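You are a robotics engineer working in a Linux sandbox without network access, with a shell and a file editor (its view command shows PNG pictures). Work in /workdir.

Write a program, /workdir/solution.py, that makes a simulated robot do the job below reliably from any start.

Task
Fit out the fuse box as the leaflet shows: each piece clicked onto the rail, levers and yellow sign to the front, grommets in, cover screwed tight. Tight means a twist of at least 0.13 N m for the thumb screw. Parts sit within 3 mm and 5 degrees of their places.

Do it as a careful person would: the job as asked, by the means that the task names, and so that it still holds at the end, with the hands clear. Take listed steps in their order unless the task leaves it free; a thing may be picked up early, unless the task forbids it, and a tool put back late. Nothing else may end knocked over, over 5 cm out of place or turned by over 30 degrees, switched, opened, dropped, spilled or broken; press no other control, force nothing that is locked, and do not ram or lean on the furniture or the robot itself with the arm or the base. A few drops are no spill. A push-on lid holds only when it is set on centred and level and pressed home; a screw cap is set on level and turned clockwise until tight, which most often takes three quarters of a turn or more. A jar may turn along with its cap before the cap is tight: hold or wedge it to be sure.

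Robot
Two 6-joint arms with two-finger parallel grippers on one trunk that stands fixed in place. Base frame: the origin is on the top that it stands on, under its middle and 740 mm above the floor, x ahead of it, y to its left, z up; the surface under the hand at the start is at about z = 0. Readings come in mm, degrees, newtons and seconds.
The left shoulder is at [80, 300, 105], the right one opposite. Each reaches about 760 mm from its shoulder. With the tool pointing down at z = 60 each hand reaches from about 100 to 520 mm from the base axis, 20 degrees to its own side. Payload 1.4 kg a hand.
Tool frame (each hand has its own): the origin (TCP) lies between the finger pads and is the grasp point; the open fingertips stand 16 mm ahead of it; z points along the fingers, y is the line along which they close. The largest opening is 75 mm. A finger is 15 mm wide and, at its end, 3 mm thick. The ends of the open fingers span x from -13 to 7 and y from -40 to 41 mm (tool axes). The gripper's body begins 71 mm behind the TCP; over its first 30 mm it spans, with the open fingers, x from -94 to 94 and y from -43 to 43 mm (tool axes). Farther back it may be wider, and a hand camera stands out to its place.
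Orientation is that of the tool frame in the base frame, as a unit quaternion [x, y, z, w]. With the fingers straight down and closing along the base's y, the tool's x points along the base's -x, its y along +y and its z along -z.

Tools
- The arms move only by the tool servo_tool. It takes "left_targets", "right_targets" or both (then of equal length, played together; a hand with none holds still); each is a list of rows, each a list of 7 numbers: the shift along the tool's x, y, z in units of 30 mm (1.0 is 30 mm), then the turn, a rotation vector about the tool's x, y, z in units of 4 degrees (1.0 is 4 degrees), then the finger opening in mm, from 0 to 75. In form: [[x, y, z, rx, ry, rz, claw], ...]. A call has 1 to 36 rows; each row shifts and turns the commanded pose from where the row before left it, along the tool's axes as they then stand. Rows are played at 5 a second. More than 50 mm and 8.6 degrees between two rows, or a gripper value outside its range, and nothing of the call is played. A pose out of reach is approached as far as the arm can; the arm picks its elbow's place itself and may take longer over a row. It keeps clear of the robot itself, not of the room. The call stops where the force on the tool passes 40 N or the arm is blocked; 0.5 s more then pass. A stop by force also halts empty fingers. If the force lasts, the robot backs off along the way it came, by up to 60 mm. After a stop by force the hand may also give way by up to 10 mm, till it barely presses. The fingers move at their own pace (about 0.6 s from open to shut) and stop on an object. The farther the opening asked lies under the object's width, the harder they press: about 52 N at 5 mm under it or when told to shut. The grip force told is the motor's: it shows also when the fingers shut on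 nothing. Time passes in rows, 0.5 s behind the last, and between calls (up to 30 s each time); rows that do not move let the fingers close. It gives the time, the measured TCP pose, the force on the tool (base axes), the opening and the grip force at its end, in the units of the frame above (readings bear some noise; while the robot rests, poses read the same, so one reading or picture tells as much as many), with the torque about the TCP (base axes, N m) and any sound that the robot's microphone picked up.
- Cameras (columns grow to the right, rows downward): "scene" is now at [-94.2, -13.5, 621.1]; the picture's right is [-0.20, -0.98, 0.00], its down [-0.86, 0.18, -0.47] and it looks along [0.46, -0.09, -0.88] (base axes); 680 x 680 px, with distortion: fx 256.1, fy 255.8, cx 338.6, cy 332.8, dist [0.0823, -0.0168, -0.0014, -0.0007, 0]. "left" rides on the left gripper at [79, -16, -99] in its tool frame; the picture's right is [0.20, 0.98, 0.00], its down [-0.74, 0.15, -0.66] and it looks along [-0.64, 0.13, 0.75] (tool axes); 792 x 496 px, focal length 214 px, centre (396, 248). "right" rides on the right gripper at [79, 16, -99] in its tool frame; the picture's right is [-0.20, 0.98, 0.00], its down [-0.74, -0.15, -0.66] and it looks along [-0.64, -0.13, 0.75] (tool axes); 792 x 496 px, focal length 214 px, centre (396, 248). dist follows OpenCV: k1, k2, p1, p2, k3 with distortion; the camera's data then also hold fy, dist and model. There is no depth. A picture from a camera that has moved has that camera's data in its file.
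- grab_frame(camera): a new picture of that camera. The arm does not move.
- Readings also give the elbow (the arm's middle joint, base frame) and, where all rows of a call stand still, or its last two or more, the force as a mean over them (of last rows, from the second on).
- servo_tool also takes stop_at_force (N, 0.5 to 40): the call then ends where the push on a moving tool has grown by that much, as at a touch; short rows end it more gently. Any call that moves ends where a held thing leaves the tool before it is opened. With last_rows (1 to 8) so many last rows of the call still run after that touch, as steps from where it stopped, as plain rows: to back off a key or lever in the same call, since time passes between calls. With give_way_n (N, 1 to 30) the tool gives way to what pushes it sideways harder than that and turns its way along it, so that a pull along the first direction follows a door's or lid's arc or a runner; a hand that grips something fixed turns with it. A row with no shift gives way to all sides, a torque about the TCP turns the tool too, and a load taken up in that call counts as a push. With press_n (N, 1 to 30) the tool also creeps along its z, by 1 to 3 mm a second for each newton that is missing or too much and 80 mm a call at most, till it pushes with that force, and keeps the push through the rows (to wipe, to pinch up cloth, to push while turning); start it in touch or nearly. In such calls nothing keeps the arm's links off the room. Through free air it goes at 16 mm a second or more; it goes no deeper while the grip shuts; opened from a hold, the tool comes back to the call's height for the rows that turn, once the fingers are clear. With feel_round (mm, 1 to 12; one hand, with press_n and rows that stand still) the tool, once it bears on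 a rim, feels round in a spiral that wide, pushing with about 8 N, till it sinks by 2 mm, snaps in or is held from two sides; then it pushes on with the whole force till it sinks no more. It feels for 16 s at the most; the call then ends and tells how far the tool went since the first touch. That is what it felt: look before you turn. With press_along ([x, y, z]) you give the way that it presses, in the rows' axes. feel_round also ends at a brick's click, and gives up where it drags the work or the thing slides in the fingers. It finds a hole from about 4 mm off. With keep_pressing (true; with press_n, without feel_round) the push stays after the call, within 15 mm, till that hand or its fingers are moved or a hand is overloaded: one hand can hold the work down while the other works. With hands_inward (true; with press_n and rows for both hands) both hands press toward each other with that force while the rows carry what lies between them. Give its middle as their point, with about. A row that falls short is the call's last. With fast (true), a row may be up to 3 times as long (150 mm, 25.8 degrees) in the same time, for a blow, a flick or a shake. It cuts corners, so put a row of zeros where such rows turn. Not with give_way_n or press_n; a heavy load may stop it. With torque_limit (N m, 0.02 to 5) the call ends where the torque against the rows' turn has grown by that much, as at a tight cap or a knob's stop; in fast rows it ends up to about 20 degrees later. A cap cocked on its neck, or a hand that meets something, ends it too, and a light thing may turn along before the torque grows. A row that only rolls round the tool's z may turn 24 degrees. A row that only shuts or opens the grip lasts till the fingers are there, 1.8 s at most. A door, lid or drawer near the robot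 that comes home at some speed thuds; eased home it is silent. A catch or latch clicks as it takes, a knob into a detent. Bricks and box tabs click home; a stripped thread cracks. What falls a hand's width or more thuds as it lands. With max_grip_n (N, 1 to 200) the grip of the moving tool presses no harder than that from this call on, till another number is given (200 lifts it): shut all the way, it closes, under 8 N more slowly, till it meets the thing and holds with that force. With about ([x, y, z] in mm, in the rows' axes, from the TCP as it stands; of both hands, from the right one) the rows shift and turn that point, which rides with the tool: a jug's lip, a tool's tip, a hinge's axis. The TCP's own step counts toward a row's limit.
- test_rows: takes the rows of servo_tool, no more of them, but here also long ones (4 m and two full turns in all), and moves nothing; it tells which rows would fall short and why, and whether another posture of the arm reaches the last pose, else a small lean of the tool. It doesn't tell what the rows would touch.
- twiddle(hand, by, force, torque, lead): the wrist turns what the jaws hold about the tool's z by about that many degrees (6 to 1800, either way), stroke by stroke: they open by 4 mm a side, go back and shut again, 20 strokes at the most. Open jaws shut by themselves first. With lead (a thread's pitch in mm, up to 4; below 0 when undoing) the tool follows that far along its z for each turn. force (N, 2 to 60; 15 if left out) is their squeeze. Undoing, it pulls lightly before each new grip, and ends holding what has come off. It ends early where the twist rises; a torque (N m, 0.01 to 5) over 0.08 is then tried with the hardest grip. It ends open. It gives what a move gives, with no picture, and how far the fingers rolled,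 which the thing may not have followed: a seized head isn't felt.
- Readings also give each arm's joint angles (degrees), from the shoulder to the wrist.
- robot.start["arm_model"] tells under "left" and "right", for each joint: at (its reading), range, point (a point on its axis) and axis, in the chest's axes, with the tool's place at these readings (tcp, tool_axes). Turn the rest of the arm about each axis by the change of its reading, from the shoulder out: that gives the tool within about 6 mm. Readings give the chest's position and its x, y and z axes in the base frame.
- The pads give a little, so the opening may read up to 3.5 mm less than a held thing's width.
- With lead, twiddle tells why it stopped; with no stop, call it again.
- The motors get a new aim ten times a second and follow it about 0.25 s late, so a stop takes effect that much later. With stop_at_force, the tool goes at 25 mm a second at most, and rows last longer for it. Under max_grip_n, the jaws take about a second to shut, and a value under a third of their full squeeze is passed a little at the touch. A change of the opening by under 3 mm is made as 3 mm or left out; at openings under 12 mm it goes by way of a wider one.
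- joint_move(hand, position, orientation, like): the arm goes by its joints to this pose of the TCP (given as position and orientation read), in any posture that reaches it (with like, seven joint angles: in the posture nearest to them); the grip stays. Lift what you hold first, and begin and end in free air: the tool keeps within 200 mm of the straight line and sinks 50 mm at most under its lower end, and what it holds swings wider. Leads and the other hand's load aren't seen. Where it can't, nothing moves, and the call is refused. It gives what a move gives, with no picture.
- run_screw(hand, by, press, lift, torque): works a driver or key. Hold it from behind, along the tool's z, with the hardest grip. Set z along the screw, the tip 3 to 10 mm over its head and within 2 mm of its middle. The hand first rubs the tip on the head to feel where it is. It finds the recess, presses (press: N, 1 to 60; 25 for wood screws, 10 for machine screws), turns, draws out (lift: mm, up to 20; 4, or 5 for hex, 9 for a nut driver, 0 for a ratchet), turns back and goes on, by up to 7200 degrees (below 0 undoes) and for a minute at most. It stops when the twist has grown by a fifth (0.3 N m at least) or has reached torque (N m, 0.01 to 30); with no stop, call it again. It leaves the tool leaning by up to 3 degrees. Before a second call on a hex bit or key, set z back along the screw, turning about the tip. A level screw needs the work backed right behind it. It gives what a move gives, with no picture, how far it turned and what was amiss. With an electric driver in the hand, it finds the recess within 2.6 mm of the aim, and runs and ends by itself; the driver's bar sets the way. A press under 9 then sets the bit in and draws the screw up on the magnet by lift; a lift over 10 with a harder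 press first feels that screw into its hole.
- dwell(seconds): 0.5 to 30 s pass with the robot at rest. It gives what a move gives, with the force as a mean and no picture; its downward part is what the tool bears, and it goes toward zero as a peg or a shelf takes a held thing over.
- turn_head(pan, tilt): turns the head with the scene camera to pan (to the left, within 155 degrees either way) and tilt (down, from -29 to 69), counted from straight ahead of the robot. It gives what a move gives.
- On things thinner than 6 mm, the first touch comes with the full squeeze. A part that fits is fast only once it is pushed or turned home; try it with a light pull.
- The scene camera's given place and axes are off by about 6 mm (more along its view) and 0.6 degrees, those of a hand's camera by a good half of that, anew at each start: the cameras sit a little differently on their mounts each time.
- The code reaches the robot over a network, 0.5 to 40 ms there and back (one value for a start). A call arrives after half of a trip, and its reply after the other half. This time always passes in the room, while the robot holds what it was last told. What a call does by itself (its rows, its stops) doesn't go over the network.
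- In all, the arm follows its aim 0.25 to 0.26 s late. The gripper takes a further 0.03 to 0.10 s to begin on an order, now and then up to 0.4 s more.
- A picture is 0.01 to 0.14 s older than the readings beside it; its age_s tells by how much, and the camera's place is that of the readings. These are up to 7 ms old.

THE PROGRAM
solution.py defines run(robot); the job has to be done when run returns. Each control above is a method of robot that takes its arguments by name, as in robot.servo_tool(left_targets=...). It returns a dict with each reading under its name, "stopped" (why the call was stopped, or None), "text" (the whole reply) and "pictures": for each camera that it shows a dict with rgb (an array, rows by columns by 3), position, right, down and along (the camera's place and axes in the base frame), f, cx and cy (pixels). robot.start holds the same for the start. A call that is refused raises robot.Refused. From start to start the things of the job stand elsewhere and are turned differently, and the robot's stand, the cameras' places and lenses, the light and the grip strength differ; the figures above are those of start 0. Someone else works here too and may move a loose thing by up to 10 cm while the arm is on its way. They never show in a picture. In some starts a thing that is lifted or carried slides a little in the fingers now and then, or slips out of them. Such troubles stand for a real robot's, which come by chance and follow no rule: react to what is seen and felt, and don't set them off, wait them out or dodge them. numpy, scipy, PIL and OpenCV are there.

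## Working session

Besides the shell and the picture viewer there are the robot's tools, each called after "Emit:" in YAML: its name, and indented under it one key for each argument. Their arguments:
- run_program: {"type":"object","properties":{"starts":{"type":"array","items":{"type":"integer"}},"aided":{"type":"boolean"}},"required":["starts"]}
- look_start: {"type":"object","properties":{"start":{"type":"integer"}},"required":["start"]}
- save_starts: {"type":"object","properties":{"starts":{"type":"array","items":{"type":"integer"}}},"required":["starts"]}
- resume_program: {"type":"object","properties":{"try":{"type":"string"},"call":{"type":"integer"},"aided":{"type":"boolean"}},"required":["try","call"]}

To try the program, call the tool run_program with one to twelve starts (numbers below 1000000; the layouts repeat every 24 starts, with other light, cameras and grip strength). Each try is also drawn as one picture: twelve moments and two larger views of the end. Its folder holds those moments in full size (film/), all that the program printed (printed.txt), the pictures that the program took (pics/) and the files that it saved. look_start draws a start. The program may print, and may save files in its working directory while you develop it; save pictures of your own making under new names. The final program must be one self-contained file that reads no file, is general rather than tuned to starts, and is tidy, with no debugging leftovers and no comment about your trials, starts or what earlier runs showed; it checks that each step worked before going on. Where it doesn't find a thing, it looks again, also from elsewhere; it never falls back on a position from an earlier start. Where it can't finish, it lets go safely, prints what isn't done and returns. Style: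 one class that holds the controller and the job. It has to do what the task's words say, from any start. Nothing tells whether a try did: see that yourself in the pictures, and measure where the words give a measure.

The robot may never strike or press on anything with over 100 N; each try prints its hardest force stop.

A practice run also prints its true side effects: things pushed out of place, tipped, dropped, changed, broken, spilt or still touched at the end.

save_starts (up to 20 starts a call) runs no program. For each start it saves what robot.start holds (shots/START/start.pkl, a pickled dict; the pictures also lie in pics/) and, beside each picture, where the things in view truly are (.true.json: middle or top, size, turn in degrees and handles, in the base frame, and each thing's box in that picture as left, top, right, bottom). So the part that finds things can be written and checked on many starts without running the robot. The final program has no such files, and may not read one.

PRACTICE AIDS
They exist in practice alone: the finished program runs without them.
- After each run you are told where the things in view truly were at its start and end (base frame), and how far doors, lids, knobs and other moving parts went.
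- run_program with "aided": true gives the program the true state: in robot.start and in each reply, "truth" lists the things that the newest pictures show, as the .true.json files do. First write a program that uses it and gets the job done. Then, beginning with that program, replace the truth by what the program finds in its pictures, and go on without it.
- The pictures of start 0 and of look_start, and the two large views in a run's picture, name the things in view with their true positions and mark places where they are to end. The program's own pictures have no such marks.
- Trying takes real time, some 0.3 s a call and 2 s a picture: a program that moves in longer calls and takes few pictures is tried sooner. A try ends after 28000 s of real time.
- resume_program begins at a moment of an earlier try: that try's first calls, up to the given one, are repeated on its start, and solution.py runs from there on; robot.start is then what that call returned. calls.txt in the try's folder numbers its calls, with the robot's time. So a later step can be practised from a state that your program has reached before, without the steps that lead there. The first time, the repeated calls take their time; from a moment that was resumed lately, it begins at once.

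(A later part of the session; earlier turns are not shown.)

```bash
cd /workdir && cat src/2_shapes.py
```

```text
# ---------------------------------------------------------------- shapes

WHITE, BENCH, DARK, BLACK = (.85, .85, .82), (.38, .38, .39), (.2, .2, .2), (.12, .12, .12)
METAL, DULL = (.7, .68, .64), (.31, .31, .32)       # where it mirrors the room, and where the bench
CAPS = {'red isolator': (.69, .29, .25), 'yellow trip switch': (.85, .74, .25),
        'orange cooker trip': (.81, .55, .3), 'purple ring trip': (.51, .37, .57),
        'blue heater trip': (.3, .42, .6), 'black shed trip': (.22, .21, .2),
        'green lighting trip': (.35, .56, .32), 'blanking piece': (.55, .55, .53)}
WIDE = ('red isolator', 'yellow trip switch')
GROMMET, COVER, SCREW = 'cable grommet', 'cover', 'thumb screw'
BOX, LEAFLET, HOLDER, UNKNOWN = 'box', 'leaflet', 'screw holder', 'unknown'
RIM, RAIL_TOP, POST_X, NOTCH_X, WALL_Y = 70.2, 23.5, 132.0, 60.0, 73.5
PLATE, SHOULDER, NOSE, FOOT, NOTCH_Z = 4.0, 44.0, 62.0, 19.6, 43.0
SHANK, NECK, HEAD = 11.0, 19.0, 31.0
BOTH = (-1, 1)
STANDS = shift((-27, 27), 0, 3)     # of the screws in their holder


def disc(x, y, radius, heights, sides=16):
    angles = np.arange(sides) * 2 * np.pi / sides
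    return np.array([(x + radius * np.cos(a), y + radius * np.sin(a), z) for a in angles for z in heights])


def decal(xs, ys, z):
    return grid(xs, ys, (z, z + .05))


def solid(parts, step=3.0):
    """A shape made of convex parts (corners, colour), with points all along its edges."""
    planes, starts, points, along = [], [], [], []
    for corners, _ in parts:
        hull = ConvexHull(corners)
        faces = hull.equations
        starts.append(sum(map(len, planes)))
        planes.append(faces[np.unique(faces.round(4) + 0.0, axis=0, return_index=True)[1]])
        for face, side in zip(*np.nonzero(hull.neighbors > np.arange(len(faces))[:, None])):
            a, b = corners[np.delete(hull.simplices[face], side)]
            length = norm(b - a)
            if faces[face, :3] @ faces[hull.neighbors[face, side], :3] < .999 and length > .9:
                count = max(1, round(length / step))
                points.append(a + (b - a) * (np.arange(count)[:, None] + .5) / count)
                along += [(b - a) / length] * count
    points, corners = np.vstack(points), np.vstack([part[0] for part in parts])
    keep = np.unique((points * 2 + .123).round(), axis=0, return_index=True)[1]
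    middle = (corners.min(0) + corners.max(0)) / 2
    return Record(parts=[part[0] for part in parts], colours=np.array([part[1] for part in parts]),
                  planes=np.vstack(planes), starts=np.array(starts), corners=corners, middle=middle,
                  radius=norm(corners - middle, axis=1).max(), points=points[keep],
                  along=np.array(along)[keep], shiny=np.array([part[1] is METAL for part in parts]))


def finger_parts(hand, width):
    parts = []
    for side, root, end, thick in ((-1, -53.5, -61.4, 24.2), (1, -49.2, -67.9, 22.7)):
        levels = ((14.8, -5.7, 0, 1.85), (-12.6, -28, .4, 6.8), (root, -60, 2.8, thick), (end, -60, 2.8, thick))
        cuts = [grid((back, 7), SIDE[hand] * side * (width / 2 + np.array([inner, outer])), (z,))
                for z, back, inner, outer in levels]
        parts += [(np.vstack(pair), DARK) for pair in zip(cuts, cuts[1:])]
    return parts


def palm_parts(hand, width):
    return [(grid((-92, 9), SIDE[hand] * (width / 2 + np.array([-37, 20])), (-77, -62)), DARK),
            (grid((-90, 5), (-46, 46), (-100, -64)), DARK), (disc(-44, 0, 31, (-165, -90), 12), DARK)]


@functools.lru_cache(maxsize=64)
def gripper(hand, width):
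    """The gripper's shape, with points that stand for it in checks of clearance."""
    parts = finger_parts(hand, width) + palm_parts(hand, width)
    camera = (carry(shift(82, -16 * SIDE[hand], -103) @ turn(Y, -41), grid((-16, 16), (-18, 18), (-22, 8))), DARK)
    stalk = (grid((-20, 70), (-22, 22), (-135, -105)), DARK)
    shape = solid(parts, 50)
    shape.skin = np.vstack([solid(parts[:6], 11).points, solid(parts[6:] + [camera, stalk], 22).points,
                            parts[0][0], parts[3][0], parts[7][0], camera[0]])
    return shape


@functools.lru_cache
def robot_shapes():
    """Generous shapes: the mast with the arms' feet, and the first four links of an arm with the hand."""
    fixed = [np.vstack([disc(0, 0, 30, (0,), 8), disc(-170, 0, 34, (600,), 8)]), disc(0, 0, 58, (0, 25))]
    fixed += [grid((x - 40, x + 40), (y - 104, y + 104), (0, 10)) for x, y, _ in BASE.values()]
    limbs = ([disc(5, 0, 46, (0, 135), 8)],
             [grid((-28, 28), (-32, 32), (-30, 230)), grid((-36, 36), (-38, 38), (215, 298))],
             [grid((-36, 80), (-40, 40), (-36, 88)), grid((60, 275), (-30, 30), (28, 90))],
             [grid((-34, 34), (-38, 38), (-100, 30))])
    hand = [grid((-92, 10), (-58, 58), (-100, -60)), disc(-44, 0, 33, (-170, -90), 8),
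            np.vstack([grid((-60, 8), (-62, 62), (-60,)), grid((-7, 8), (-42, 42), (16,))]),
            grid((-20, 100), (-30, 30), (-135, -88))]
    return ([solid([(part, DARK)], 999) for part in fixed],
            *[solid([(part, DARK) for part in parts], 999) for parts in (*limbs, hand)])


def half_width(kind):
    return 17.7 if kind in WIDE else 8.7


def piece_parts(kind):
    """The first part is the coloured cap; the lever is towards -y."""
    half = half_width(kind)
    xs = (-half, half)
    parts = [(grid(xs, (-22.5, 22.5), (52, NOSE)), CAPS[kind]), (grid(xs, (-40.5, 40.5), (4, SHOULDER)), WHITE),
             (grid(xs, (-22.5, 22.5), (SHOULDER - 1, 52)), WHITE)]
    for s in BOTH:
        foot = ((40.5, 0), (40.5, 5), (17.9, 5), (17.9, 1.5), (19.4, 0))
        parts.append((np.array([(x, s * y, z) for x in xs for y, z in foot]), WHITE))
    if kind != 'blanking piece':
        parts += [(grid((4.2 - half, half - 4.2), (-15.7, -9.2), (NOSE, 69.7)),
                   WHITE if kind == 'black shed trip' else BLACK),
                  (decal((2.8 - half, half - 2.8), (-17, 2), NOSE), BLACK)]
        parts += [(disc(x, 32 * s, 4.2, (SHOULDER, SHOULDER + .05), 10), DARK)
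                  for s in BOTH for x in ((-9, 9) if kind in WIDE else (0,))]
    return parts


def box_parts():
    height = (12, RIM)
    parts = [(grid((-165, 165), (-85, 85), (0, 12.4)), (.36, .22, .15)),
             (grid((-149, 149), (-74, 74), (12, 15.2)), (.68, .68, .66)),
             (grid((-150, 150), (-75, -72), height), WHITE), (grid((-150, 150), (72, 75), (12, 46.2)), WHITE),
             (grid((-47.2, 47.2), (72, 75), (44, RIM)), WHITE),
             (grid((-109, 109), (-17.5, 17.5), (RAIL_TOP - 2, RAIL_TOP)), (.52, .49, .34))]
    for s in BOTH:
        parts += [(grid((150 * s, 147 * s), (-75, 75), height), WHITE),
                  (grid((72.8 * s, 150 * s), (72, 75), (44, RIM)), WHITE),
                  (disc(POST_X * s, 0, 7.2, height), WHITE), (disc(POST_X * s, 0, 2.5, (RIM, RIM + .05), 10), BLACK),
                  (grid((100 * s, 106.5 * s), (-20, 20), (RAIL_TOP - 1, 35.2)), (.5, .5, .52))]
    return parts + [(decal((18 * k - 6, 18 * k + 6), (-2.5, 2.5), RAIL_TOP), (.36, .35, .31)) for k in range(-5, 6)]


def cover_parts():
    parts = [(decal((-125, -55), (-66, -38), PLATE), (.9, .8, .2))]
    for s in BOTH:
        for xs, ys in (((-150, 150), (23.5 * s, 75 * s)), ((100 * s, 150 * s), (-24, 24))):
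            parts += [(grid(xs, ys, (0, PLATE - .1)), (.6, .6, .6)), (grid(xs, ys, (PLATE - .1, PLATE)), WHITE)]
        parts += [(grid((-34, 34), (46 * s, 58 * s), (PLATE, 20)), WHITE),
                  (disc(POST_X * s, 0, 3.2, (PLATE, PLATE + .05), 10), DARK)]
    return parts


def grommet_parts():
    flanges = [np.vstack([grid((-17, 17), (2.9 * s, 6.2 * s), (0, 26.4)),
                          grid((-16.3, 16.3), (2.2 * s, 6.8 * s), (.7, 25.7))]) for s in BOTH]
    rubber = (.18, .18, .18)
    return [(flange, rubber) for flange in flanges] + [(grid((-13, 13), (-3, 3), (3, 26.2)), (.06, .06, .06)),
                                                       (decal((-12.9, 12.9), (-2, 2), 26.2), rubber)]


def screw_parts():
    return [(disc(0, 0, 9.3, (NECK, HEAD), 40), METAL), (disc(0, 0, 5, (SHANK, NECK + 1), 24), METAL),
            (disc(0, 0, 2.0, (0, SHANK + 1), 14), METAL)]


def holder_parts():
    grey = (.31, .31, .32)
    return ([(grid((-40, 40), (-13, 13), (0, 14)), grey), (grid((-54, 54), (-8, 8), (0, 2)), grey)]
            + [(disc(48 * s, 0, 3.8, (2, 3), 12), (.65, .63, .6)) for s in BOTH]
            + [(disc(*stand[:2, 3], 3.0, (14, 14.05), 10), (.05, .05, .05)) for stand in STANDS])


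@functools.lru_cache
def loaded_holder(screws):
    return solid(holder_parts() + [(carry(stand, corners), colour) for stand in STANDS[:screws]
                                   for corners, colour in screw_parts()], 2)


def leaflet_parts():
    """A board that leans back on a foot and a strut, cut into strips so that its heights follow the slope."""
    cuts = [grid((-210, 210), (140 * t - 96.5, 140 * t - 93), (265 * t,)) for t in np.linspace(0, 1, 17)]
    strut = np.array([(x, y, z) for x in (-130, 130) for y, z in ((0, 0), (88, 0), (0, 170))])
    return ([(np.vstack(pair), WHITE) for pair in zip(cuts, cuts[1:])]
            + [(grid((-210, 210), (-94, 96.5), (0, 2.5)), WHITE), (strut, WHITE)])


# ---------------------------------------------------------------- grasps

FINGER = np.array([(7, 16), (-7, 16), (-29, -12), (-61, -50), (7, -50)], float)     # tool x, z


def pinches(site, width, face, barred, leans, cost=0.0):
    """Grasps that close along the y axis of a site in a thing.

    For each lean from the site's -z, and for both ways round, the fingers are set so that
    they cover most of the face and stay out of what is barred. Both are rectangles
    (x, x, z, z) of the site.
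    """
    inner = grid(np.arange(-30, 7, 1.5), np.arange(-10, 15.5, 1.5))
    inner = inner[inner[:, 0] > np.interp(inner[:, 1], FINGER[3:0:-1, 1], FINGER[3:0:-1, 0])]
    edge = np.vstack([np.linspace(a, b, 30) for a, b in zip(FINGER, np.roll(FINGER, -1, 0))])
    xs, zs = np.arange(face[0] - 20, face[1] + 20, .5), np.arange(face[2] - 20, face[3] + 20, .5)
    middle = np.reshape(face, (2, 2)).mean(1)

    def count(points, x0, x1, z0, z1):
        x, z = xs[:, None] + points[:, 0], zs[:, None] + points[:, 1]
        return ((x > x0) & (x < x1)).astype('f4') @ ((z > z0) & (z < z1)).astype('f4').T

    grasps = []
    for lean, way in itertools.product(leans, (0, 180)):
        tool = turn(Y, 180 + lean) @ turn(Z, way)
        plane = tool[np.ix_((X, Z), (X, Z))].T
        area = count(inner @ plane, *face) * 1.5 ** 2
        blocked = sum(count(edge @ plane, *part) for part in barred) > 0
        pad = middle - np.array([-2, 5]) @ plane
        merit = np.where(blocked, -np.inf, area - 12 * np.hypot(xs[:, None] - pad[0], zs - pad[1]))
        i, k = np.unravel_index(merit.argmax(), merit.shape)
        if area[i, k] > 55:
            grasps.append(Record(pose=site @ shift(xs[i], 0, zs[k]) @ tool, width=width, lean=lean,
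                                 cost=cost + 150 / area[i, k]))
    return grasps


FAR = 500
MIRROR = (np.eye(4), turn(Z, 180))


@functools.lru_cache
def piece_grasps(half):
    grasps = []
    for side in MIRROR:
        across_nose = pinches(side, 45, (-half, half, SHOULDER, NOSE),
                              [(-half - 2, half + 2, -FAR, SHOULDER + 2)] + [(half - 2, FAR, -FAR, NOSE + 3)],
                              (12, 0, -12, -24, -36, -44, -50, -56, -66, -78, -90, -105, -120, -130, -136))
        for grasp in across_nose:
            grasp.seats = side is MIRROR[0] and grasp.lean >= -24
        grasps += across_nose
        for end in BOTH:
            site = side @ shift(0, 0, SHOULDER / 2) @ turn(X, -90 * end)
            across_end = pinches(site, SHOULDER, (-half, half, 22.5, 40.5),
                                 [(-half - 2, half + 2, -FAR, 25), (half - 2.5, FAR, -FAR, FAR)],
                                 (-46, -54, -70, -90, -110, -126, -134), cost=1.0)
            for grasp in across_end:
                grasp.seats = False
            grasps += across_end
    return grasps


def seating(grasps, most):
    for grasp in grasps:
        grasp.seats = abs(grasp.lean) <= most
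    return grasps


@functools.lru_cache
def model(kind):
    """Shape of a kind of thing, the poses that it rests in, and its grasps."""
    upright, grasps, lies = [np.eye(4)], [], [(np.eye(4), 180)]
    if kind in CAPS:
        shape, grasps = solid(piece_parts(kind), 2), piece_grasps(half_width(kind))
        rests = upright + [shift(z=half_width(kind)) @ turn(Y, 90 * s) @ shift(z=-31) for s in BOTH]
        lies = lies + [(rests[1], 360)]
    elif kind == GROMMET:
        shape, rests = solid(grommet_parts(), 1.5), upright
        grasps = seating(pinches(np.eye(4), 13.5, (-17, 17, 8, 26.4), [(-FAR, FAR, -FAR, 9)],
                                 (-45, -35, -22, -10, 0, 10, 22, 35, 45)), 45)
    elif kind == SCREW:
        shape, rests = solid(screw_parts(), 1.5), [shift(z=9.3) @ turn(Y, 90) @ shift(z=-22), shift(z=3)]
        grasps = seating(pinches(np.eye(4), 18.6, (-7, 7, NECK, HEAD), [(-FAR, FAR, -FAR, 15), (7, FAR, -FAR, NECK)],
                                 (0, -15, -30, -45, -52, -60, -75, -90)), 60)
        lies = [(rests[0], 360)]
        for grasp in grasps:
            grasp.cost += 3 * (grasp.lean != 0)
    elif kind == COVER:
        shape, rests = solid(cover_parts(), 4), upright
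        for y, x in itertools.product((-52, 52), (-14, 0, 14)):
            grasps += seating(pinches(shift(x, y), 12, (-18, 18, PLATE, 20), [(-FAR, FAR, -FAR, PLATE + 2.5)],
                                      (-30, -15, 0, 15, 30), cost=abs(x) / 14), 30)
    else:
        parts = {BOX: box_parts, HOLDER: holder_parts, LEAFLET: leaflet_parts}[kind]()
        shape, rests = solid(parts, {BOX: 5, HOLDER: 2, LEAFLET: 12}[kind]), upright
    hull = solid([(part, WHITE) for part in shape.parts if np.ptp(part, axis=0).min() > 1], 14)
    return Record(shape=shape, rests=rests, lies=lies, grasps=grasps, skin=np.vstack([hull.points, hull.corners[::2]]))


def levelled(kind, pose):
    """The resting pose next to this one."""
    thing = model(kind)
    up = pose[2, :3]
    rest = max(thing.rests, key=lambda rest: rest[2, 2] * up[2] if kind == SCREW and abs(up[2]) > .7
               else -abs(rest[2, 2]) if kind == SCREW else rest[2, :3] @ up)
    axis = Z if abs(rest[2, 2]) < .5 else X
    heading = np.degrees(np.arctan2(pose[1, axis], pose[0, axis]) - np.arctan2(rest[1, axis], rest[0, axis]))
    level = turn(Z, heading) @ rest
    return shift(*(carry(pose, thing.shape.middle) - carry(level, thing.shape.middle))[:2]) @ level
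```

```bash
cd /workdir && cat src/3_vision.py
```

```text
# ---------------------------------------------------------------- vision

LOOSELY = (8, 8, 1.5, .6, .6, 8)        # how far a thing may be from where it is expected: mm and degrees
ON_BENCH = (5, 5, 1.5, .6, .6, 4)
IN_HAND = (5, 5, .4, .3, .3, 3)
HORIZON = -.45                          # mirrored rays that fall more steeply than this meet the bench


def camera_pose(picture):
    pose = shift(*picture['position'])
    u, _, v = np.linalg.svd(np.stack([picture['right'], picture['down'], picture['along']], 1))
    pose[:3, :3] = u @ v
    return pose


def make_view(picture, pose):
    """A picture freed of distortion, with its camera."""
    focal = np.array([picture['f'], picture.get('fy', picture['f'])], float)
    centre = np.array([picture['cx'], picture['cy']]) - .5
    image = np.asarray(picture['rgb'], 'f4') / 255
    if np.any(picture.get('dist', 0)):
        matrix = np.array([[focal[0], 0, centre[0]], [0, focal[1], centre[1]], [0, 0, 1]])
        image = cv2.undistort(image, matrix, np.array(picture['dist'], float))
    valid = cv2.erode(image.any(2).astype('u1'), np.ones((11, 11), 'u1')) > 0
    return Record(image=image, valid=valid, pose=pose, focal=focal, centre=centre,
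                  size=np.array(image.shape[1::-1]), own=[], slopes={})


def project(view, points):
    local = (points - view.pose[:3, 3]) @ view.pose[:3, :3]
    return local[..., :2] / np.maximum(local[..., 2:], 1e-3) * view.focal + view.centre


def rays(view, pixels):
    flat = (pixels - view.centre) / view.focal
    return unit(np.concatenate([flat, np.ones_like(flat[..., :1])], -1)) @ view.pose[:3, :3].T


def sample(image, pixels):
    """Image values at an array (rows, columns, 2) of places."""
    return cv2.remap(image, pixels.astype('f4'), None, cv2.INTER_LINEAR)


def cast(bodies, origin, directions, margin=0.0):
    """What rays meet first among bodies (shape, pose), grown by a margin, and the bench."""
    count = len(directions)
    hit = Record(depth=np.minimum(origin[2] / np.maximum(-directions[:, 2], 1e-6), 5000),
                 colour=np.tile(BENCH, (count, 1)), normal=np.zeros((count, 3)),
                 body=np.full(count, -1), part=np.full(count, -1))
    for number, (shape, pose) in enumerate(bodies):
        start, local = carry(inv(pose), origin), directions @ pose[:3, :3]
        towards = shape.middle - start
        reach = local @ towards
        radius = shape.radius + 2 * margin
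        near = np.nonzero((towards @ towards - reach ** 2 < radius ** 2) & (reach > -radius))[0]
        for k in np.array_split(near, len(near) // 4000 + 1) if len(near) else ():
            slope = (local[k] @ shape.planes[:, :3].T).astype('f4')
            slope[slope == 0] = 1e-9
            meets = -(shape.planes[:, :3] @ start + shape.planes[:, 3] - margin).astype('f4') / slope
            entering = np.where(slope < 0, meets, -np.inf)
            enter = np.maximum.reduceat(entering, shape.starts, 1)
            leave = np.minimum.reduceat(np.where(slope > 0, meets, np.inf), shape.starts, 1)
            enter[(enter > leave) | (enter < 0)] = np.inf
            first = enter.min(1) < hit.depth[k]
            k, depth, part = k[first], enter[first].min(1), enter[first].argmin(1)
            normal = shape.planes[(entering[first] == depth[:, None]).argmax(1), :3] @ pose[:3, :3].T
            hit.depth[k], hit.body[k], hit.part[k], hit.normal[k] = depth, number, part, normal
            mirrored = directions[k] - 2 * normal * (directions[k] * normal).sum(1, keepdims=True)
            hit.colour[k] = np.where(shape.shiny[part, None], np.where(mirrored[:, 2:] > HORIZON, METAL, DULL),
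                                     shape.colours[part] * (.72 + .28 * np.clip(normal[:, 2:], -.5, 1)))
    return hit


def outline(view, shape, pose, others, every=1):
    """The points of a shape's edges that should show, with the contrast across them."""
    eye = view.pose[:3, 3]
    points = carry(pose, shape.points)
    pixels = project(view, points)
    k = np.nonzero((pixels > 3).all(1) & (pixels < view.size - 4).all(1)
                   & ((points - eye) @ view.pose[:3, 2] > 15))[0][::every]
    points, pixels, along = points[k], pixels[k], shape.along[k] @ pose[:3, :3].T
    sight = unit(points - eye)
    across = np.cross(sight, along)
    aside = unit(across) * .2 / view.focal[0]
    hit = cast([(shape, pose)] + others, eye, np.vstack([sight - aside, sight + aside]))
    depth, body, contrast = hit.depth.reshape(2, -1), hit.body.reshape(2, -1), hit.colour[len(k):] - hit.colour[:len(k)]
    shows = ((abs(depth.min(0) - norm(points - eye, axis=1)) < 1.5) & (norm(across, axis=1) > .25)
             & (body == 0).any(0) & (norm(contrast, axis=1) > .14))
    normals = unit(project(view, points + along * .1) - pixels)[:, ::-1] * (-1, 1)
    normals *= np.sign(((project(view, points + across * .1) - pixels) * normals).sum(1))[:, None]
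    return Record(points=shape.points[k][shows], pixels=pixels[shows], normals=normals[shows], contrast=contrast[shows])


def probe(view, edges, reach):
    """How far along its normal each edge lies in the picture, and how clear it is."""
    steps = np.arange(-reach - 1.5, reach + 1.51, .5)
    line = edges.pixels[:, None] + steps[:, None] * edges.normals[:, None]
    along = edges.normals[:, None, ::-1] * (-1, 1)
    profile = sum(cv2.remap(view.image, (line + a * along).astype('f4'), None, cv2.INTER_CUBIC,
                            borderMode=cv2.BORDER_REPLICATE) for a in (-1, 0, 1)) / 3
    profile = (profile * unit(edges.contrast)[:, None]).sum(2)
    slope = (profile[:, 4:] + profile[:, 3:-1] - profile[:, 1:-3] - profile[:, :-4]) / 2
    before, here, after, steps = slope[:, :-2], slope[:, 1:-1], slope[:, 2:], steps[3:-3]
    merit = np.minimum(here / norm(edges.contrast, axis=1)[:, None], .5) * np.exp(-.8 * (steps / reach) ** 2)
    merit[(here < before) | (here <= after)] = -1
    best = np.arange(len(merit)), merit.argmax(1)
    offset = steps[best[1]] + .25 * (before - after)[best] / np.minimum((before + after - 2 * here)[best], -1e-6)
    clear = np.where(merit[best] > 0, np.clip((here[best] - .025) / .08, 0, 1), 0)
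    return np.where(clear > 0, offset, 0), clear


def slopes(view, blur):
    """Gradients of the picture's log colours, scaled to the height of a step."""
    if blur not in view.slopes:
        smooth = cv2.GaussianBlur(np.log(view.image + .06), (0, 0), blur)
        view.slopes[blur] = [cv2.Sobel(smooth, -1, *way) * np.hypot(blur, 1) * .31 for way in ((1, 0), (0, 1))]
    return view.slopes[blur]


def sweep(view, shape, pose, others, axes, reach, coarse=2.0, most=400):
    """The shift within the xy plane of axes that lays the outline best on the picture's edges."""
    distance = max((carry(pose, shape.middle) - view.pose[:3, 3]) @ view.pose[:3, 2], 60)
    scale = view.focal[0] / distance
    step = max(coarse / scale, reach / 14)
    edges = outline(view, shape, pose, others, max(1, len(shape.points) // most))
    if len(edges.points) < 8:
        return 0.0, pose
    span = np.arange(-(reach // step), reach // step + .5) * step
    offsets = grid(span, span) @ axes[:3, :2].T
    pixels = project(view, carry(pose, edges.points).astype('f4') + offsets[:, None].astype('f4'))
    by_x, by_y = ((sample(slope, pixels) * unit(edges.contrast).astype('f4')).sum(2) / 1.73
                  for slope in slopes(view, min((1, 1.5, 2.2, 3.2, 4.5), key=lambda b: abs(b - .55 * step * scale))))
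    nx, ny = edges.normals.T.astype('f4')
    match = np.clip((by_x * nx + by_y * ny - .5 * abs(by_y * nx - by_x * ny)) / .3, -.3, 1)
    merit = match.sum(1) / (len(nx) + 6) * (1 - .1 * (offsets ** 2).sum(1) / max(reach, 1) ** 2)
    return merit.max(), shift(*offsets[merit.argmax()]) @ pose


def fit(view, shape, prior, others, spread, axes=np.eye(4), start=None, reaches=(5, 3, 2, 2)):
    """The pose that lays a shape's edges on the picture's.

    spread tells how far it may be from the prior, along and about the given axes. The
    result's support is the share of the edges that were found where they should be.
    """
    pivot = shift(*shape.middle)
    pivot[:3, :3] = prior[:3, :3].T @ axes[:3, :3]
    back, belief = inv(pivot), np.diag(np.asarray(spread, float) ** -2)
    pose = prior if start is None else start
    for reach in reaches:
        edges = outline(view, shape, pose, others)
        if len(edges.points) < 8:
            return Record(pose=pose, support=0.0, count=0, information=belief, pivot=pivot)
        offset, clear = probe(view, edges, reach)
        goal = (edges.pixels * edges.normals).sum(1) + offset
        for _ in range(3):
            nudged = pose @ pivot @ from_vector(np.eye(7, 6, -1) * .02) @ back
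            places = (project(view, carry(nudged, edges.points)) * edges.normals).sum(2)
            slope, miss = (places[1:] - places[0]) / .02, goal - places[0]
            weighted = slope * clear / (1 + (4 * miss / reach) ** 2) ** 2 / (reach / 2) ** 2
            information = weighted @ slope.T + belief
            pull = weighted @ miss - belief @ to_vector(back @ inv(prior) @ pose @ pivot)
            pose = pose @ pivot @ from_vector(np.linalg.solve(information, pull)) @ back
    found = clear * (abs(miss) < .8)
    return Record(pose=pose, support=found.mean(), count=found.sum(), information=information, pivot=pivot)


def track(view, shape, prior, others, spread, axes=np.eye(4)):
    """Like fit, but first searches as far as spread allows in the xy plane of the axes."""
    middle, frame = carry(prior, shape.middle), axes.copy()
    frame[:3, 3] = middle
    step = np.degrees(4 / shape.radius)
    count = min(int(2 * spread[5] / step), 6)
    trials = sorted((sweep(view, shape, frame @ turn(Z, k * step) @ inv(frame) @ prior, others, axes,
                           2 * max(spread[:2])) for k in range(-count, count + 1)), key=lambda trial: -trial[0])
    starts = [prior] + [pose for _, pose in trials[:2]]
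    if abs(unit(middle - view.pose[:3, 3]) @ axes[:3, Z]) < .75:
        starts.append(sweep(view, shape, prior, others, view.pose, 2 * max(spread[:2]))[1])
    return max((fit(view, shape, prior, others, spread, axes, start) for start in starts),
               key=lambda result: result.count * result.support)


def patch(view, shape, pose, border=0):
    """Pixels that cover a shape in the picture."""
    corners = project(view, carry(pose, shape.corners))
    low, high = np.clip([corners.min(0) - border, corners.max(0) + border], 0, view.size - 1)
    step = max(1.0, (high - low).max() / 110)
    return grid(np.arange(low[0], high[0] + .1, step), np.arange(low[1], high[1] + .1, step))


def log_colours(view, pixels):
    return np.log(sample(view.image, pixels[None])[0] + .03)


def difference(view, shape, first, second, others):
    """Evidence, from the colours alone, that a shape has the first pose rather than the second."""
    pixels = patch(view, shape, first)
    a, b = (cast([(shape, pose)] + others, view.pose[:3, 3], rays(view, pixels)) for pose in (first, second))
    change = np.log(a.colour / b.colour)
    both = (norm(change, axis=1) > .5) & (a.body <= 0) & (b.body <= 0)
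    if both.sum() < 6:
        return 0.0
    seen, change = log_colours(view, pixels[both]), change[both]
    change -= change.mean(0)
    return float(((seen - seen.mean(0)) * change).sum() / max((change ** 2).sum(), 1e-6) * np.sqrt(both.sum()))


def likeness(view, shape, pose, others):
    """The correlation of a shape's colours, and the bench's round it, with the picture."""
    pixels = patch(view, shape, pose, 5)
    hit = cast([(shape, pose)] + others, view.pose[:3, 3], rays(view, pixels))
    close = cast([(shape, pose)], view.pose[:3, 3], rays(view, pixels), 6).body == 0
    use = close & (hit.body <= 0)
    if (hit.body == 0).sum() < 20:
        return 0.0
    seen, drawn = (colours - colours.mean(0) for colours in (log_colours(view, pixels[use]), np.log(hit.colour[use])))
    return float((seen * drawn).sum() / max(norm(seen) * norm(drawn), 1e-6))


def cap_kind(view, kind, pose, others):
    """The piece, as wide as this kind, whose cap has the colour that the picture shows."""
    shape = model(kind).shape
    pixels = patch(view, shape, pose)
    hit = cast([(shape, pose)] + others, view.pose[:3, 3], rays(view, pixels))
    top = (hit.body == 0) & (hit.normal[:, 2] > .7)
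    cap, body = (top & np.isin(hit.part, parts) for parts in ((0,), (1, 2)))
    if min(cap.sum(), body.sum()) < 5:
        return kind
    colour = np.median(log_colours(view, pixels[cap]), 0) - np.median(log_colours(view, pixels[body]), 0)
    strengths = np.arange(.7, 1.6, .05)[:, None]
    return min((other for other in CAPS if half_width(other) == half_width(kind)), key=lambda other: norm(
        colour - strengths * np.log((np.array(CAPS[other]) + .03) / (np.array(WHITE) + .03)), axis=1).min())


def search(view, shape, rests, places, yaws, reach, others, keep=3):
    """The best fit of a shape that rests on the bench near one of some places."""
    trials = [sweep(view, shape, shift(*place) @ turn(Z, yaw) @ shift(*-carry(rest, shape.middle)[:2]) @ rest,
                    others, np.eye(4), reach, most=250) for place in places for rest in rests for yaw in yaws]
    trials.sort(key=lambda trial: -trial[0])
    return max((fit(view, shape, pose, others, LOOSELY, reaches=(7, 5, 3, 2, 2)) for _, pose in trials[:keep]),
               key=lambda result: result.count * result.support)


def in_sight(view, points, bodies, margin=0.0):
    """Which points are in the picture and not hidden by the bodies."""
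    eye, pixels = view.pose[:3, 3], project(view, points)
    seen = (pixels > 4).all(1) & (pixels < view.size - 5).all(1) & ((points - eye) @ view.pose[:3, 2] > 15)
    if seen.any():
        seen[seen] = view.valid[tuple(pixels[seen].astype(int).T[::-1])]
        seen[seen] = cast(bodies, eye, unit(points[seen] - eye), margin).depth > norm(points[seen] - eye, axis=1) - 1
    return seen


def colours_at(view, points):
    pixels = project(view, points).astype(int)
    return np.log(view.image[pixels[:, 1], pixels[:, 0]] + .02)


def on_level(view, pixels, height):
    """Where the rays through pixels come down to a height."""
    eye, directions = view.pose[:3, 3], rays(view, pixels)
    return eye + directions * ((eye[2] - height) / np.maximum(-directions[:, 2], 1e-3))[:, None]


def strays(view, bodies, margin):
    """The pixels beside sharp edges that belong to none of the bodies."""
    fine, coarse = (cv2.GaussianBlur(np.log(view.image + .06), (0, 0), blur) for blur in (.8, 1.8))
    pixels = 2.0 * np.argwhere(((((fine - coarse) ** 2).mean(2) > .05 ** 2) & view.valid)[::2, ::2])[:, ::-1]
    return pixels[cast(bodies, view.pose[:3, 3], rays(view, pixels), margin).body < 0]
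```

```bash
cd /workdir && sed -n 1,430p src/4_class.py
```

```text
# ---------------------------------------------------------------- the job

CELL, CHART_CORNER, CHART_SIZE = 2.0, np.array([-500.0, -1100.0]), (750, 1100)
MARGINS = np.array([0, 2, 4, 6, 10, 16])
TALLEST = 82                    # of the loose things
SIGHT = 430.0                   # how far a hand's camera tells things apart
BACK = 40.0                     # how far a hand stands back from a grasp
ORDER = ('red isolator', 'yellow trip switch', 'orange cooker trip', 'purple ring trip', 'blue heater trip',
         'black shed trip', 'green lighting trip', 'green lighting trip', 'blanking piece')
FOLDED = (-25, 88, 85, 0, 0)    # the joints of an arm at rest, from the shoulder on
ZENITH = np.array([300.0, 0.0, 4500.0])
ENOUGH = {SCREW: .5}            # support that it takes to accept a fit, where it is less than usual
TWIST = .2                      # N m read at the wrist, its friction included, that count as tight
PARTS = (GROMMET, GROMMET, *ORDER, COVER, SCREW, SCREW)


def plain_to_see(eye, points):
    distance = norm(points - eye, axis=1)
    return (distance < SIGHT) & (eye[2] - points[:, 2] > .4 * distance)


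def cells(points):
    return np.clip((points[..., :2] - CHART_CORNER) / CELL + .5, 0, np.array(CHART_SIZE) - 1).astype(int)


def symmetries(kind, pose):
    """The poses in which a thing looks the same as in this one."""
    if kind == SCREW and pose[2, 2] > .7:
        return pose @ turn(Z, np.arange(0, 360, 15))
    return pose @ np.array(MIRROR[:2 if kind in (GROMMET, 'blanking piece') else 1])


def opening_for(grasp):
    return min(75, round(grasp.width) + 20)


class FuseBoxFitter:
    """Drives the arms, keeps track of the things on the bench and does the job.

    A step that does not work out raises RuntimeError; the job then frees the hand,
    looks again and tries anew.
    """

    def __init__(self, robot):
        self.robot, self.reading = robot, robot.start
        self.random = np.random.default_rng(0)
        self.arms = {}
        for hand in SIDE:
            mount = inv(self.read_pose(hand)) @ camera_pose(robot.start['pictures'][hand])
            self.arms[hand] = Record(aim=None, opening=75, zero=np.zeros(6), stand=np.eye(4), flange=np.eye(4),
                                     given_mount=mount, mount=mount, errors=np.zeros(17), sightings=[])
        self.hand = 'left'
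        self.things, self.box = [], None
        self.held = self.grip = self.span = None
        self.bench, self.walls, self.surveying = None, [], True
        self.heights = self.bulky = None

    # ------------------------------------------------------------ readings and moves

    @property
    def arm(self):
        return self.arms[self.hand]

    @property
    def width(self):
        return self.reading[self.hand + '_width']

    def read_pose(self, hand):
        pose = shift(*self.reading[hand + '_position'])
        pose[:3, :3] = Rotation.from_quat(self.reading[hand + '_orientation']).as_matrix()
        return pose

    def motors_at(self, read_pose):
        return inverse(self.hand, read_pose)[0]

    def motors(self):
        return self.motors_at(self.read_pose(self.hand))

    def links(self, q):
        return [self.arm.stand @ frame for frame in links(self.hand, q)]

    def forward(self, q):
        return self.arm.stand @ forward(self.hand, q) @ self.arm.flange

    def inverse(self, pose):
        return inverse(self.hand, inv(self.arm.stand) @ pose @ inv(self.arm.flange))

    def true_joints(self, motors):
        return motors + self.arm.zero + sag(self.hand, motors)

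    def joints(self):
        return self.true_joints(self.motors())

    def tool(self):
        return self.forward(self.joints())

    def aimed(self):
        """The joint angles last commanded."""
        return self.true_joints(self.motors() if self.arm.aim is None else self.arm.aim)

    def take_aim(self):
        """Makes the commanded pose known by a joint move to where the arm is. For free air."""
        pose = self.read_pose(self.hand)
        self.reading = self.robot.joint_move(hand=self.hand, position=pose[:3, 3].tolist(),
                                             orientation=Rotation.from_matrix(pose[:3, :3]).as_quat().tolist())
        self.arm.aim, self.arm.exact = self.motors_at(pose), True

    def play(self, path, **options):
        """One servo call through these joint angles, one row each. Tells why it stopped, if it did."""
        arm, path = self.arm, np.asarray(path)
        motors = np.clip(path - arm.zero - sag(self.hand, path - arm.zero), LOWEST + .5, HIGHEST - .5)
        poses = forward(self.hand, np.vstack([arm.aim, motors]))
        steps = to_vector(inv(poses[:-1]) @ poses[1:]) / (30, 30, 30, 4, 4, 4)
        rows = [[*step, arm.opening] for step in steps.tolist()]
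        self.reading = self.robot.servo_tool(**{self.hand + '_targets': rows}, **options)
        arm.aim = motors[-1]
        if self.reading['stopped']:
            arm.aim, arm.exact = self.motors(), False
        thing = self.held
        if thing and (abs(self.width - self.span) > 4 or 'left the tool' in (self.reading['stopped'] or '')):
            thing.pose, self.held = self.tool() @ self.grip, None
            raise RuntimeError('the %s slipped out' % thing.kind)
        return self.reading['stopped']

    def glide(self, corners, pace=1.0):
        if self.follow(corners, pace):
            raise RuntimeError('a move ended early: ' + self.reading['stopped'])

    def follow(self, corners, pace=1.0, **options):
        """Follows straight lines in joint space from the present aim, gently at both ends. Tells why it stopped."""
        corners = [self.aimed()] + list(corners)
        path = np.vstack([np.linspace(a, b, int(abs(b - a).max()) + 2) for a, b in zip(corners, corners[1:])])
        poses = self.forward(path)
        way, angle = apart(poses[:-1], poses[1:])
        time = np.r_[0, np.cumsum(np.maximum(way / 42, angle / 8) / pace + 1e-9)]
        calls = int(time[-1] // 30) + 1
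        for start in np.arange(calls) * time[-1] / calls:
            length = time[-1] / calls
            count = int(np.ceil(length + min(3.0, 2 * np.sqrt(length))))
            speed = np.minimum(1, np.minimum(np.arange(count) + .7, count - np.arange(count) - .5) / 2.6)
            moments = start + length * np.cumsum(speed) / speed.sum()
            stopped = self.play(np.stack([np.interp(moments, time, angles) for angles in path.T], 1), **options)
            if stopped:
                return stopped

    def line(self, start, goal):
        """Joint angles along the straight way between two tool poses."""
        share = np.linspace(0, 1, int(max(apart(start, goal)) / 4) + 2)[1:, None]
        path, room = self.inverse(start @ from_vector(share * to_vector(inv(start) @ goal)))
        if room.min() < 0:
            raise RuntimeError('a pose is out of reach')
        return path

    def move(self, goal, pace=.4):
        self.glide(self.line(self.forward(self.aimed()), goal), pace)

    def creep(self, goal):
        """A short move from where the tool really is, with an allowance for each joint's friction."""
        q, aim = self.joints(), self.aimed()
        step = self.inverse(goal)[0] - q
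        way = np.sign(step)
        new = np.where(abs(step) > .1, q + step + way * np.clip(way * (aim - q), .05, .8), aim)
        if self.play(np.linspace(aim, new, int(apart(self.tool(), goal)[0] / 5) + 2)[1:]):
            raise RuntimeError('a move ended early: ' + self.reading['stopped'])

    def settle(self, goal, tolerance=1.0, point=(0, 0, 0), tries=5):
        """Creeps until a point that rides with the tool is at its goal."""
        for _ in range(tries):
            tool = self.tool()
            miss, level = carry(goal, point) - carry(tool, point), apart(tool, goal)[1] < .7
            if level and norm(miss) < tolerance:
                return
            if norm(miss) > 14:
                raise RuntimeError('the hand is held up')
            self.creep(shift(*miss) @ tool if level else goal)

    def set_fingers(self, opening):
        self.arm.opening = opening
        self.play([self.aimed()] * 3)

    def relax(self):
        """Aims at where the hand is, so that it no longer pushes."""
        self.glide([self.joints()], .5)

    # ------------------------------------------------------------ keeping clear

    def add(self, kind, pose, shape=None):
        thing = Record(kind=kind, pose=pose, shape=shape or model(kind).shape, seated=False, facing=0.0,
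                       number=len(self.things) and self.things[-1].number + 1)
        self.things.append(thing)
        return thing

    def others(self, *skip):
        return [thing for thing in self.things if not any(thing is other for other in skip)]

    def robot_parts(self):
        """The mast, the arms' feet and the idle arm."""
        parts = [np.vstack([disc(0, 0, 40, (0, 700)), disc(-170, 0, 40, (0, 700))]), disc(0, 0, 55, (0, 25))]
        for hand, (x, y, _) in BASE.items():
            parts += [disc(x, y, 50, (0, 135)), grid((x - 38, x + 38), (y - 102, y + 102), (0, 12))]
            if hand != self.hand:
                places = [frame[:3, 3] for frame in links(hand, inverse(hand, self.read_pose(hand))[0])]
                parts += [np.vstack([disc(x, y, 70, (0, z + 60)) for x, y, z in pair])
                          for pair in zip(places[1:], places[2:])]
        return parts

    def chart(self, *skip):
        """Draws the heights of all that stands on the bench, widened by each of the margins."""
        parts = self.robot_parts() + self.walls + [carry(thing.pose, part) for thing in self.others(self.held, *skip)
                                                   for part in thing.shape.parts]
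        height = np.full(CHART_SIZE, -100, 'i2')
        for part in sorted(parts, key=lambda part: part[:, 2].max()):
            corners = ((part[:, :2] - CHART_CORNER) / CELL).round().astype('i4')
            cv2.fillConvexPoly(height, cv2.convexHull(corners[:, ::-1].copy()), round(part[:, 2].max()))
        if self.surveying:
            height = np.maximum(cv2.dilate(height, np.ones((17, 17), 'u1')), TALLEST)
        self.heights = np.stack([cv2.dilate(height, cv2.getStructuringElement(
            cv2.MORPH_ELLIPSE, (2 * round(margin / CELL) + 1,) * 2)) for margin in MARGINS], -1)
        self.bulky = cv2.dilate(height, np.ones((41, 41), 'u1'))

    def gaps(self, points):
        """Distances from points to what is charted, up to the widest margin."""
        cell = cells(points)
        above = points[..., 2:].astype('f4') - self.heights[cell[..., 0], cell[..., 1]]
        return np.minimum(np.maximum(above, np.r_[-99, MARGINS[:-1]].astype('f4')).min(-1), MARGINS[-1])

    def clearance(self, path, opening, load=None):
        """The least room round the arm, its hand and a load, at each of these joint angles."""
        skin = gripper(self.hand, opening).skin
        give = np.where(skin[:, 2] > -14, 2.5, 0)
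        if load is not None:
            skin, give = np.vstack([skin, load]), np.r_[give, np.zeros(len(load))]
        rooms = []
        for part in np.array_split(path, len(path) // 400 + 1):
            frames = self.links(part)
            points = carry(frames[-1] @ self.arm.flange, skin)
            elbow, bend, wrist = (frames[k][:, :3, 3] for k in (2, 3, 4))
            limbs = np.concatenate([np.linspace(elbow, bend, 6, axis=1), wrist[:, None]], 1)
            cell = cells(limbs)
            rooms.append(np.min([(self.gaps(points) + give).min(1), (points[..., 2] + 2 * give).min(1),
                                 (limbs[..., 2] - 45 - np.maximum(self.bulky[cell[..., 0], cell[..., 1]], 0)).min(1)], 0))
        return np.concatenate(rooms)

    def room(self, path):
        """Clearance with the hand as it is."""
        load = carry(self.grip, model(self.held.kind).skin) if self.held else None
        return self.clearance(np.atleast_2d(path), round(max(self.width, self.arm.opening)), load)

    def column(self, pose, height):
        """Joint angles that lift the tool from a pose, leaning it outward only where it has to."""
        outward = unit((pose[:3, 3] - BASE[self.hand]) * (1, 1, 0))
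        leans, pulls = grid(np.arange(0, 45, 1.5), (0, 8, 16, 30)).T
        path = [self.inverse(pose)[0]]
        for rise in np.linspace(0, height, int(height / 10) + 2)[1:]:
            motion = from_vector(np.c_[-pulls[:, None] * outward + (0, 0, rise),
                                       leans[:, None] * np.cross(outward, (0, 0, 1))])
            q, room = self.inverse(about(pose[:3, 3], motion) @ pose)
            path.append(q[np.argmin(leans + pulls / 3 + 30 * np.maximum(3 - room, 0))])
        return np.array(path[1:])

    def route(self, start, goal):
        """Corners of a free way in joint space."""
        need = min(12, *self.room([start, goal])) - .6
        lift = np.eye(6)[1]
        trials = [[start - a * lift, goal - b * lift] for a, b in
                  sorted(itertools.product((0, 7, 15, 25, 40), repeat=2), key=sum)]
        for _ in range(150):
            via = (start + goal) / 2 + self.random.normal((0, -25, 5, -10, 0, 0), (25, 18, 25, 25, 25, 35))
            trials.append([start - self.random.uniform(0, 25) * lift, via, goal - self.random.uniform(0, 25) * lift])
        for trial in trials:
            corners = [start, *np.clip(trial, LOWEST + 2, HIGHEST - 2), goal]
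            path = np.vstack([np.linspace(a, b, int(abs(b - a).max() / 1.5) + 2) for a, b in zip(corners, corners[1:])])
            if all(self.room(path[::every]).min() >= need for every in (6, 1)):
                return corners[1:]
        raise RuntimeError('no free way for the arm')

    def way_up(self, pose, room=11):
        """The part of the column over a pose that it takes to get into the clear."""
        path = np.vstack([self.inverse(pose)[0], self.column(pose, 130)])
        rooms = self.room(path)
        return path[:np.argmax(rooms >= min(room, rooms.max())) + 1]

    def travel(self, goal, pace=1.0):
        """Takes the hand to a pose by a free way, coming down on it where the room is tight."""
        self.chart()
        if not self.arm.exact:
            self.glide(self.way_up(self.tool()), .5)
            self.take_aim()
        up, down = self.way_up(self.forward(self.aimed())), self.way_up(goal)[::-1]
        corners = [*up, *self.route(up[-1], down[0])]
        if len(down) > 2:
            self.glide(corners, pace)
            self.glide(down, .4)
        else:
            self.glide([*corners, *down], pace)
        if apart(self.tool(), goal)[0] > 14:
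            self.arm.exact = False
            raise RuntimeError('the hand did not arrive')

    # ------------------------------------------------------------ looking

    def look(self):
        """A view from the working hand."""
        arm = self.arm
        picture = self.robot.grab_frame(camera=self.hand)['pictures'][self.hand]
        motors = self.motors_at(camera_pose(picture) @ inv(arm.given_mount))
        tool = self.forward(self.true_joints(motors))
        view = make_view(picture, tool @ arm.mount)
        view.motors, view.tool = motors, tool
        view.own = [(gripper(self.hand, round(self.width)), tool)] + self.robot_bodies(self.hand)
        if self.held:
            self.held.pose = tool @ self.grip
        return view

    def robot_bodies(self, looking=None):
        """The robot's own shapes with their poses, without the hand that looks."""
        fixed, *limbs, hand_shape = robot_shapes()
        bodies = [(shape, np.eye(4)) for shape in fixed]
        for hand, arm in self.arms.items():
            frames = [arm.stand @ frame for frame in links(hand, inverse(hand, self.read_pose(hand))[0] + arm.zero)]
            bodies += list(zip(limbs, frames)) + [(hand_shape, frames[-1])] * (hand != looking)
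        return bodies

    def look_round(self):
        """Views from the head, to both sides and ahead."""
        views = []
        for pan in (-55, 0, 55):
            self.reading = self.robot.turn_head(pan=pan, tilt=55)
            picture = self.robot.grab_frame(camera='scene')['pictures']['scene']
            views.append(make_view(picture, camera_pose(picture)))
            views[-1].own = self.robot_bodies()
        return views

    def find_bench(self, views):
        """Finds the bench as a rectangle of one colour round the mast, and the walls beside it."""
        xs, ys = (np.arange(low, low + CELL * size, 8) for low, size in zip(CHART_CORNER, CHART_SIZE))
        points = grid(xs, ys, (0,))
        colours = np.full((len(views), len(points), 3), np.nan)
        for view, row in zip(views, colours):
            seen = in_sight(view, points, view.own, 5)
            row[seen] = colours_at(view, points[seen])
            row -= np.nanmedian(row[norm(points - (60, 0, 0), axis=1) < 170], 0)
        light, tint = colours.mean(2), np.ptp(colours, axis=2)
        plain = ((light > -.7) & (light < .45) & (tint < .09)).any(0)
        votes = np.where(plain, 1, np.where(np.isnan(light).all(0), -.02, -.5))
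        self.bench = max((rectangle(points, votes, angle) for angle in range(90)), key=lambda found: found.votes)
        for k in range(4):
            side, reach = self.bench.pose @ turn(Z, 90 * k), self.bench.reach
            fars, along = np.arange(60, reach[k] + 21, 5), np.linspace(-reach[k - 1], reach[(k + 1) % 4], 60)
            steps = [self.step_across(views, carry(side, grid((far - 12, far + 12), along, (0,)))) for far in fars]
            if max(steps) > .17:
                reach[k] = fars[np.argmax(steps)]
            out, sideways, _ = carry(inv(side), points).T
            beyond = tint[:, (out > reach[k] + 30) & (out < reach[k] + 160) & (sideways > along[0]) & (sideways < along[-1])]
            if (beyond < .25).sum() > max(40, 3 * (beyond > .25).sum()):
                self.walls.append(carry(side, grid(reach[k] + (10, 400), along[[0, -1]] + (-300, 300), (0, 999))))

    @staticmethod
    def step_across(views, points):
        """The usual difference in colour between the first and the second half of some points."""
        steps = [np.zeros(10)]
        for view in views:
            seen = in_sight(view, points, view.own).reshape(2, -1).all(0)
            inner, outer = (colours_at(view, row[seen]) for row in points.reshape(2, -1, 3))
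            steps.append(norm(outer - inner, axis=1))
        return np.minimum(np.concatenate(steps), .3).mean()

    def on_bench(self, points, inset=0.0):
        local = carry(inv(self.bench.pose), points)[..., :2]
        return (np.concatenate([local, -local], -1) < self.bench.reach - inset).all(-1)

    def bench_points(self, step, height=0.0):
        xs, ys = (np.arange(step / 2 - self.bench.reach[k + 2], self.bench.reach[k], step) for k in (X, Y))
        return carry(self.bench.pose, grid(xs, ys, (height,)))

    def find_large(self, views, kind, places, yaws):
        """Searches the head's views for the box or the leaflet, round each of some places."""
        shape, fits = model(kind).shape, []
        for place in places:
            around = place + grid(*[np.arange(-160, 161, 40)] * 2, (40,))
            view = max(views, key=lambda view: in_sight(view, around, view.own).sum()
                       - norm(project(view, place) - view.centre) / 100)
            others = self.around(view)
            x, y, *_, yaw = to_vector(search(view, shape, [np.eye(4)], [place[:2]], yaws, 120, others).pose)
            found = search(view, shape, [np.eye(4)], (x, y) + grid(BOTH, BOTH) * 60, yaw + np.array([-3, 0, 3]), 70, others)
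            fits.append(track(view, shape, found.pose, others, (10, 10, 4, .6, .6, 3)))
        return max(fits, key=lambda result: result.count * result.support)

    def find_box(self, views):
        """Finds the box where its brown plate and brass rail show, and the leaflet behind it."""
        points, warm = self.bench_points(10, 20), 0
        for view in views:
            seen, tint = in_sight(view, points, view.own), np.full(len(points), np.nan)
            tint[seen] = colours_at(view, points[seen]) @ (1, 0, -1)
            warm = warm | (tint > np.nanmedian(np.r_[tint, 0]) + .3)
        points, places = points[(warm > 0) & self.on_bench(points, 60)], []
        while len(points) and len(places) < 3:
            near = norm(points[:, None] - points, axis=2) < 110
            near = near[near.sum(1).argmax()]
            places.append(points[near].mean(0) * (1, 1, 0))
            points = points[~near]
        box = self.find_large(views, BOX, places, np.arange(0, 180, 6)) if places else None
        if box is None or box.support < .35:
            raise RuntimeError('the box is not to be seen')
        pose = levelled(BOX, box.pose)
        self.things = []
        self.box = self.add(BOX, pose @ MIRROR[int(pose[:3, Y] @ pose[:3, 3] < 0)])
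        leaflet = self.find_large(views, LEAFLET, carry(self.box.pose, grid((-150, 50), (250,), (0,))),
                                  to_vector(self.box.pose)[5] + np.arange(-16, 17, 4))
        if leaflet.support < .3:
            raise RuntimeError('the leaflet is not to be seen')
        self.add(LEAFLET, levelled(LEAFLET, leaflet.pose))

    def around(self, view, *skip):
        return view.own + [(thing.shape, thing.pose) for thing in self.others(*skip) if thing.kind != UNKNOWN]

    def find_fingers(self):
        """Finds how the hand's camera really sits, from where it sees the fingers."""
        arm, views = self.arm, []
        for opening in (30, 75):
            self.set_fingers(opening)
            view = self.look()
            view.pose = shift(z=1000) @ arm.given_mount
            views.append((view, solid(finger_parts(self.hand, self.width), 2),
                          solid(palm_parts(self.hand, self.width), 50)))
        home, steps = shift(z=1000), np.arange(-10, 10.1, 1.25)
        offsets, merit = grid(steps, steps, steps), 0
        for view, fingers, palm in views:
            edges = outline(view, fingers, home, [(palm, home)], 2)
            pixels = project(view, carry(home, edges.points) + offsets[:, None])
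```

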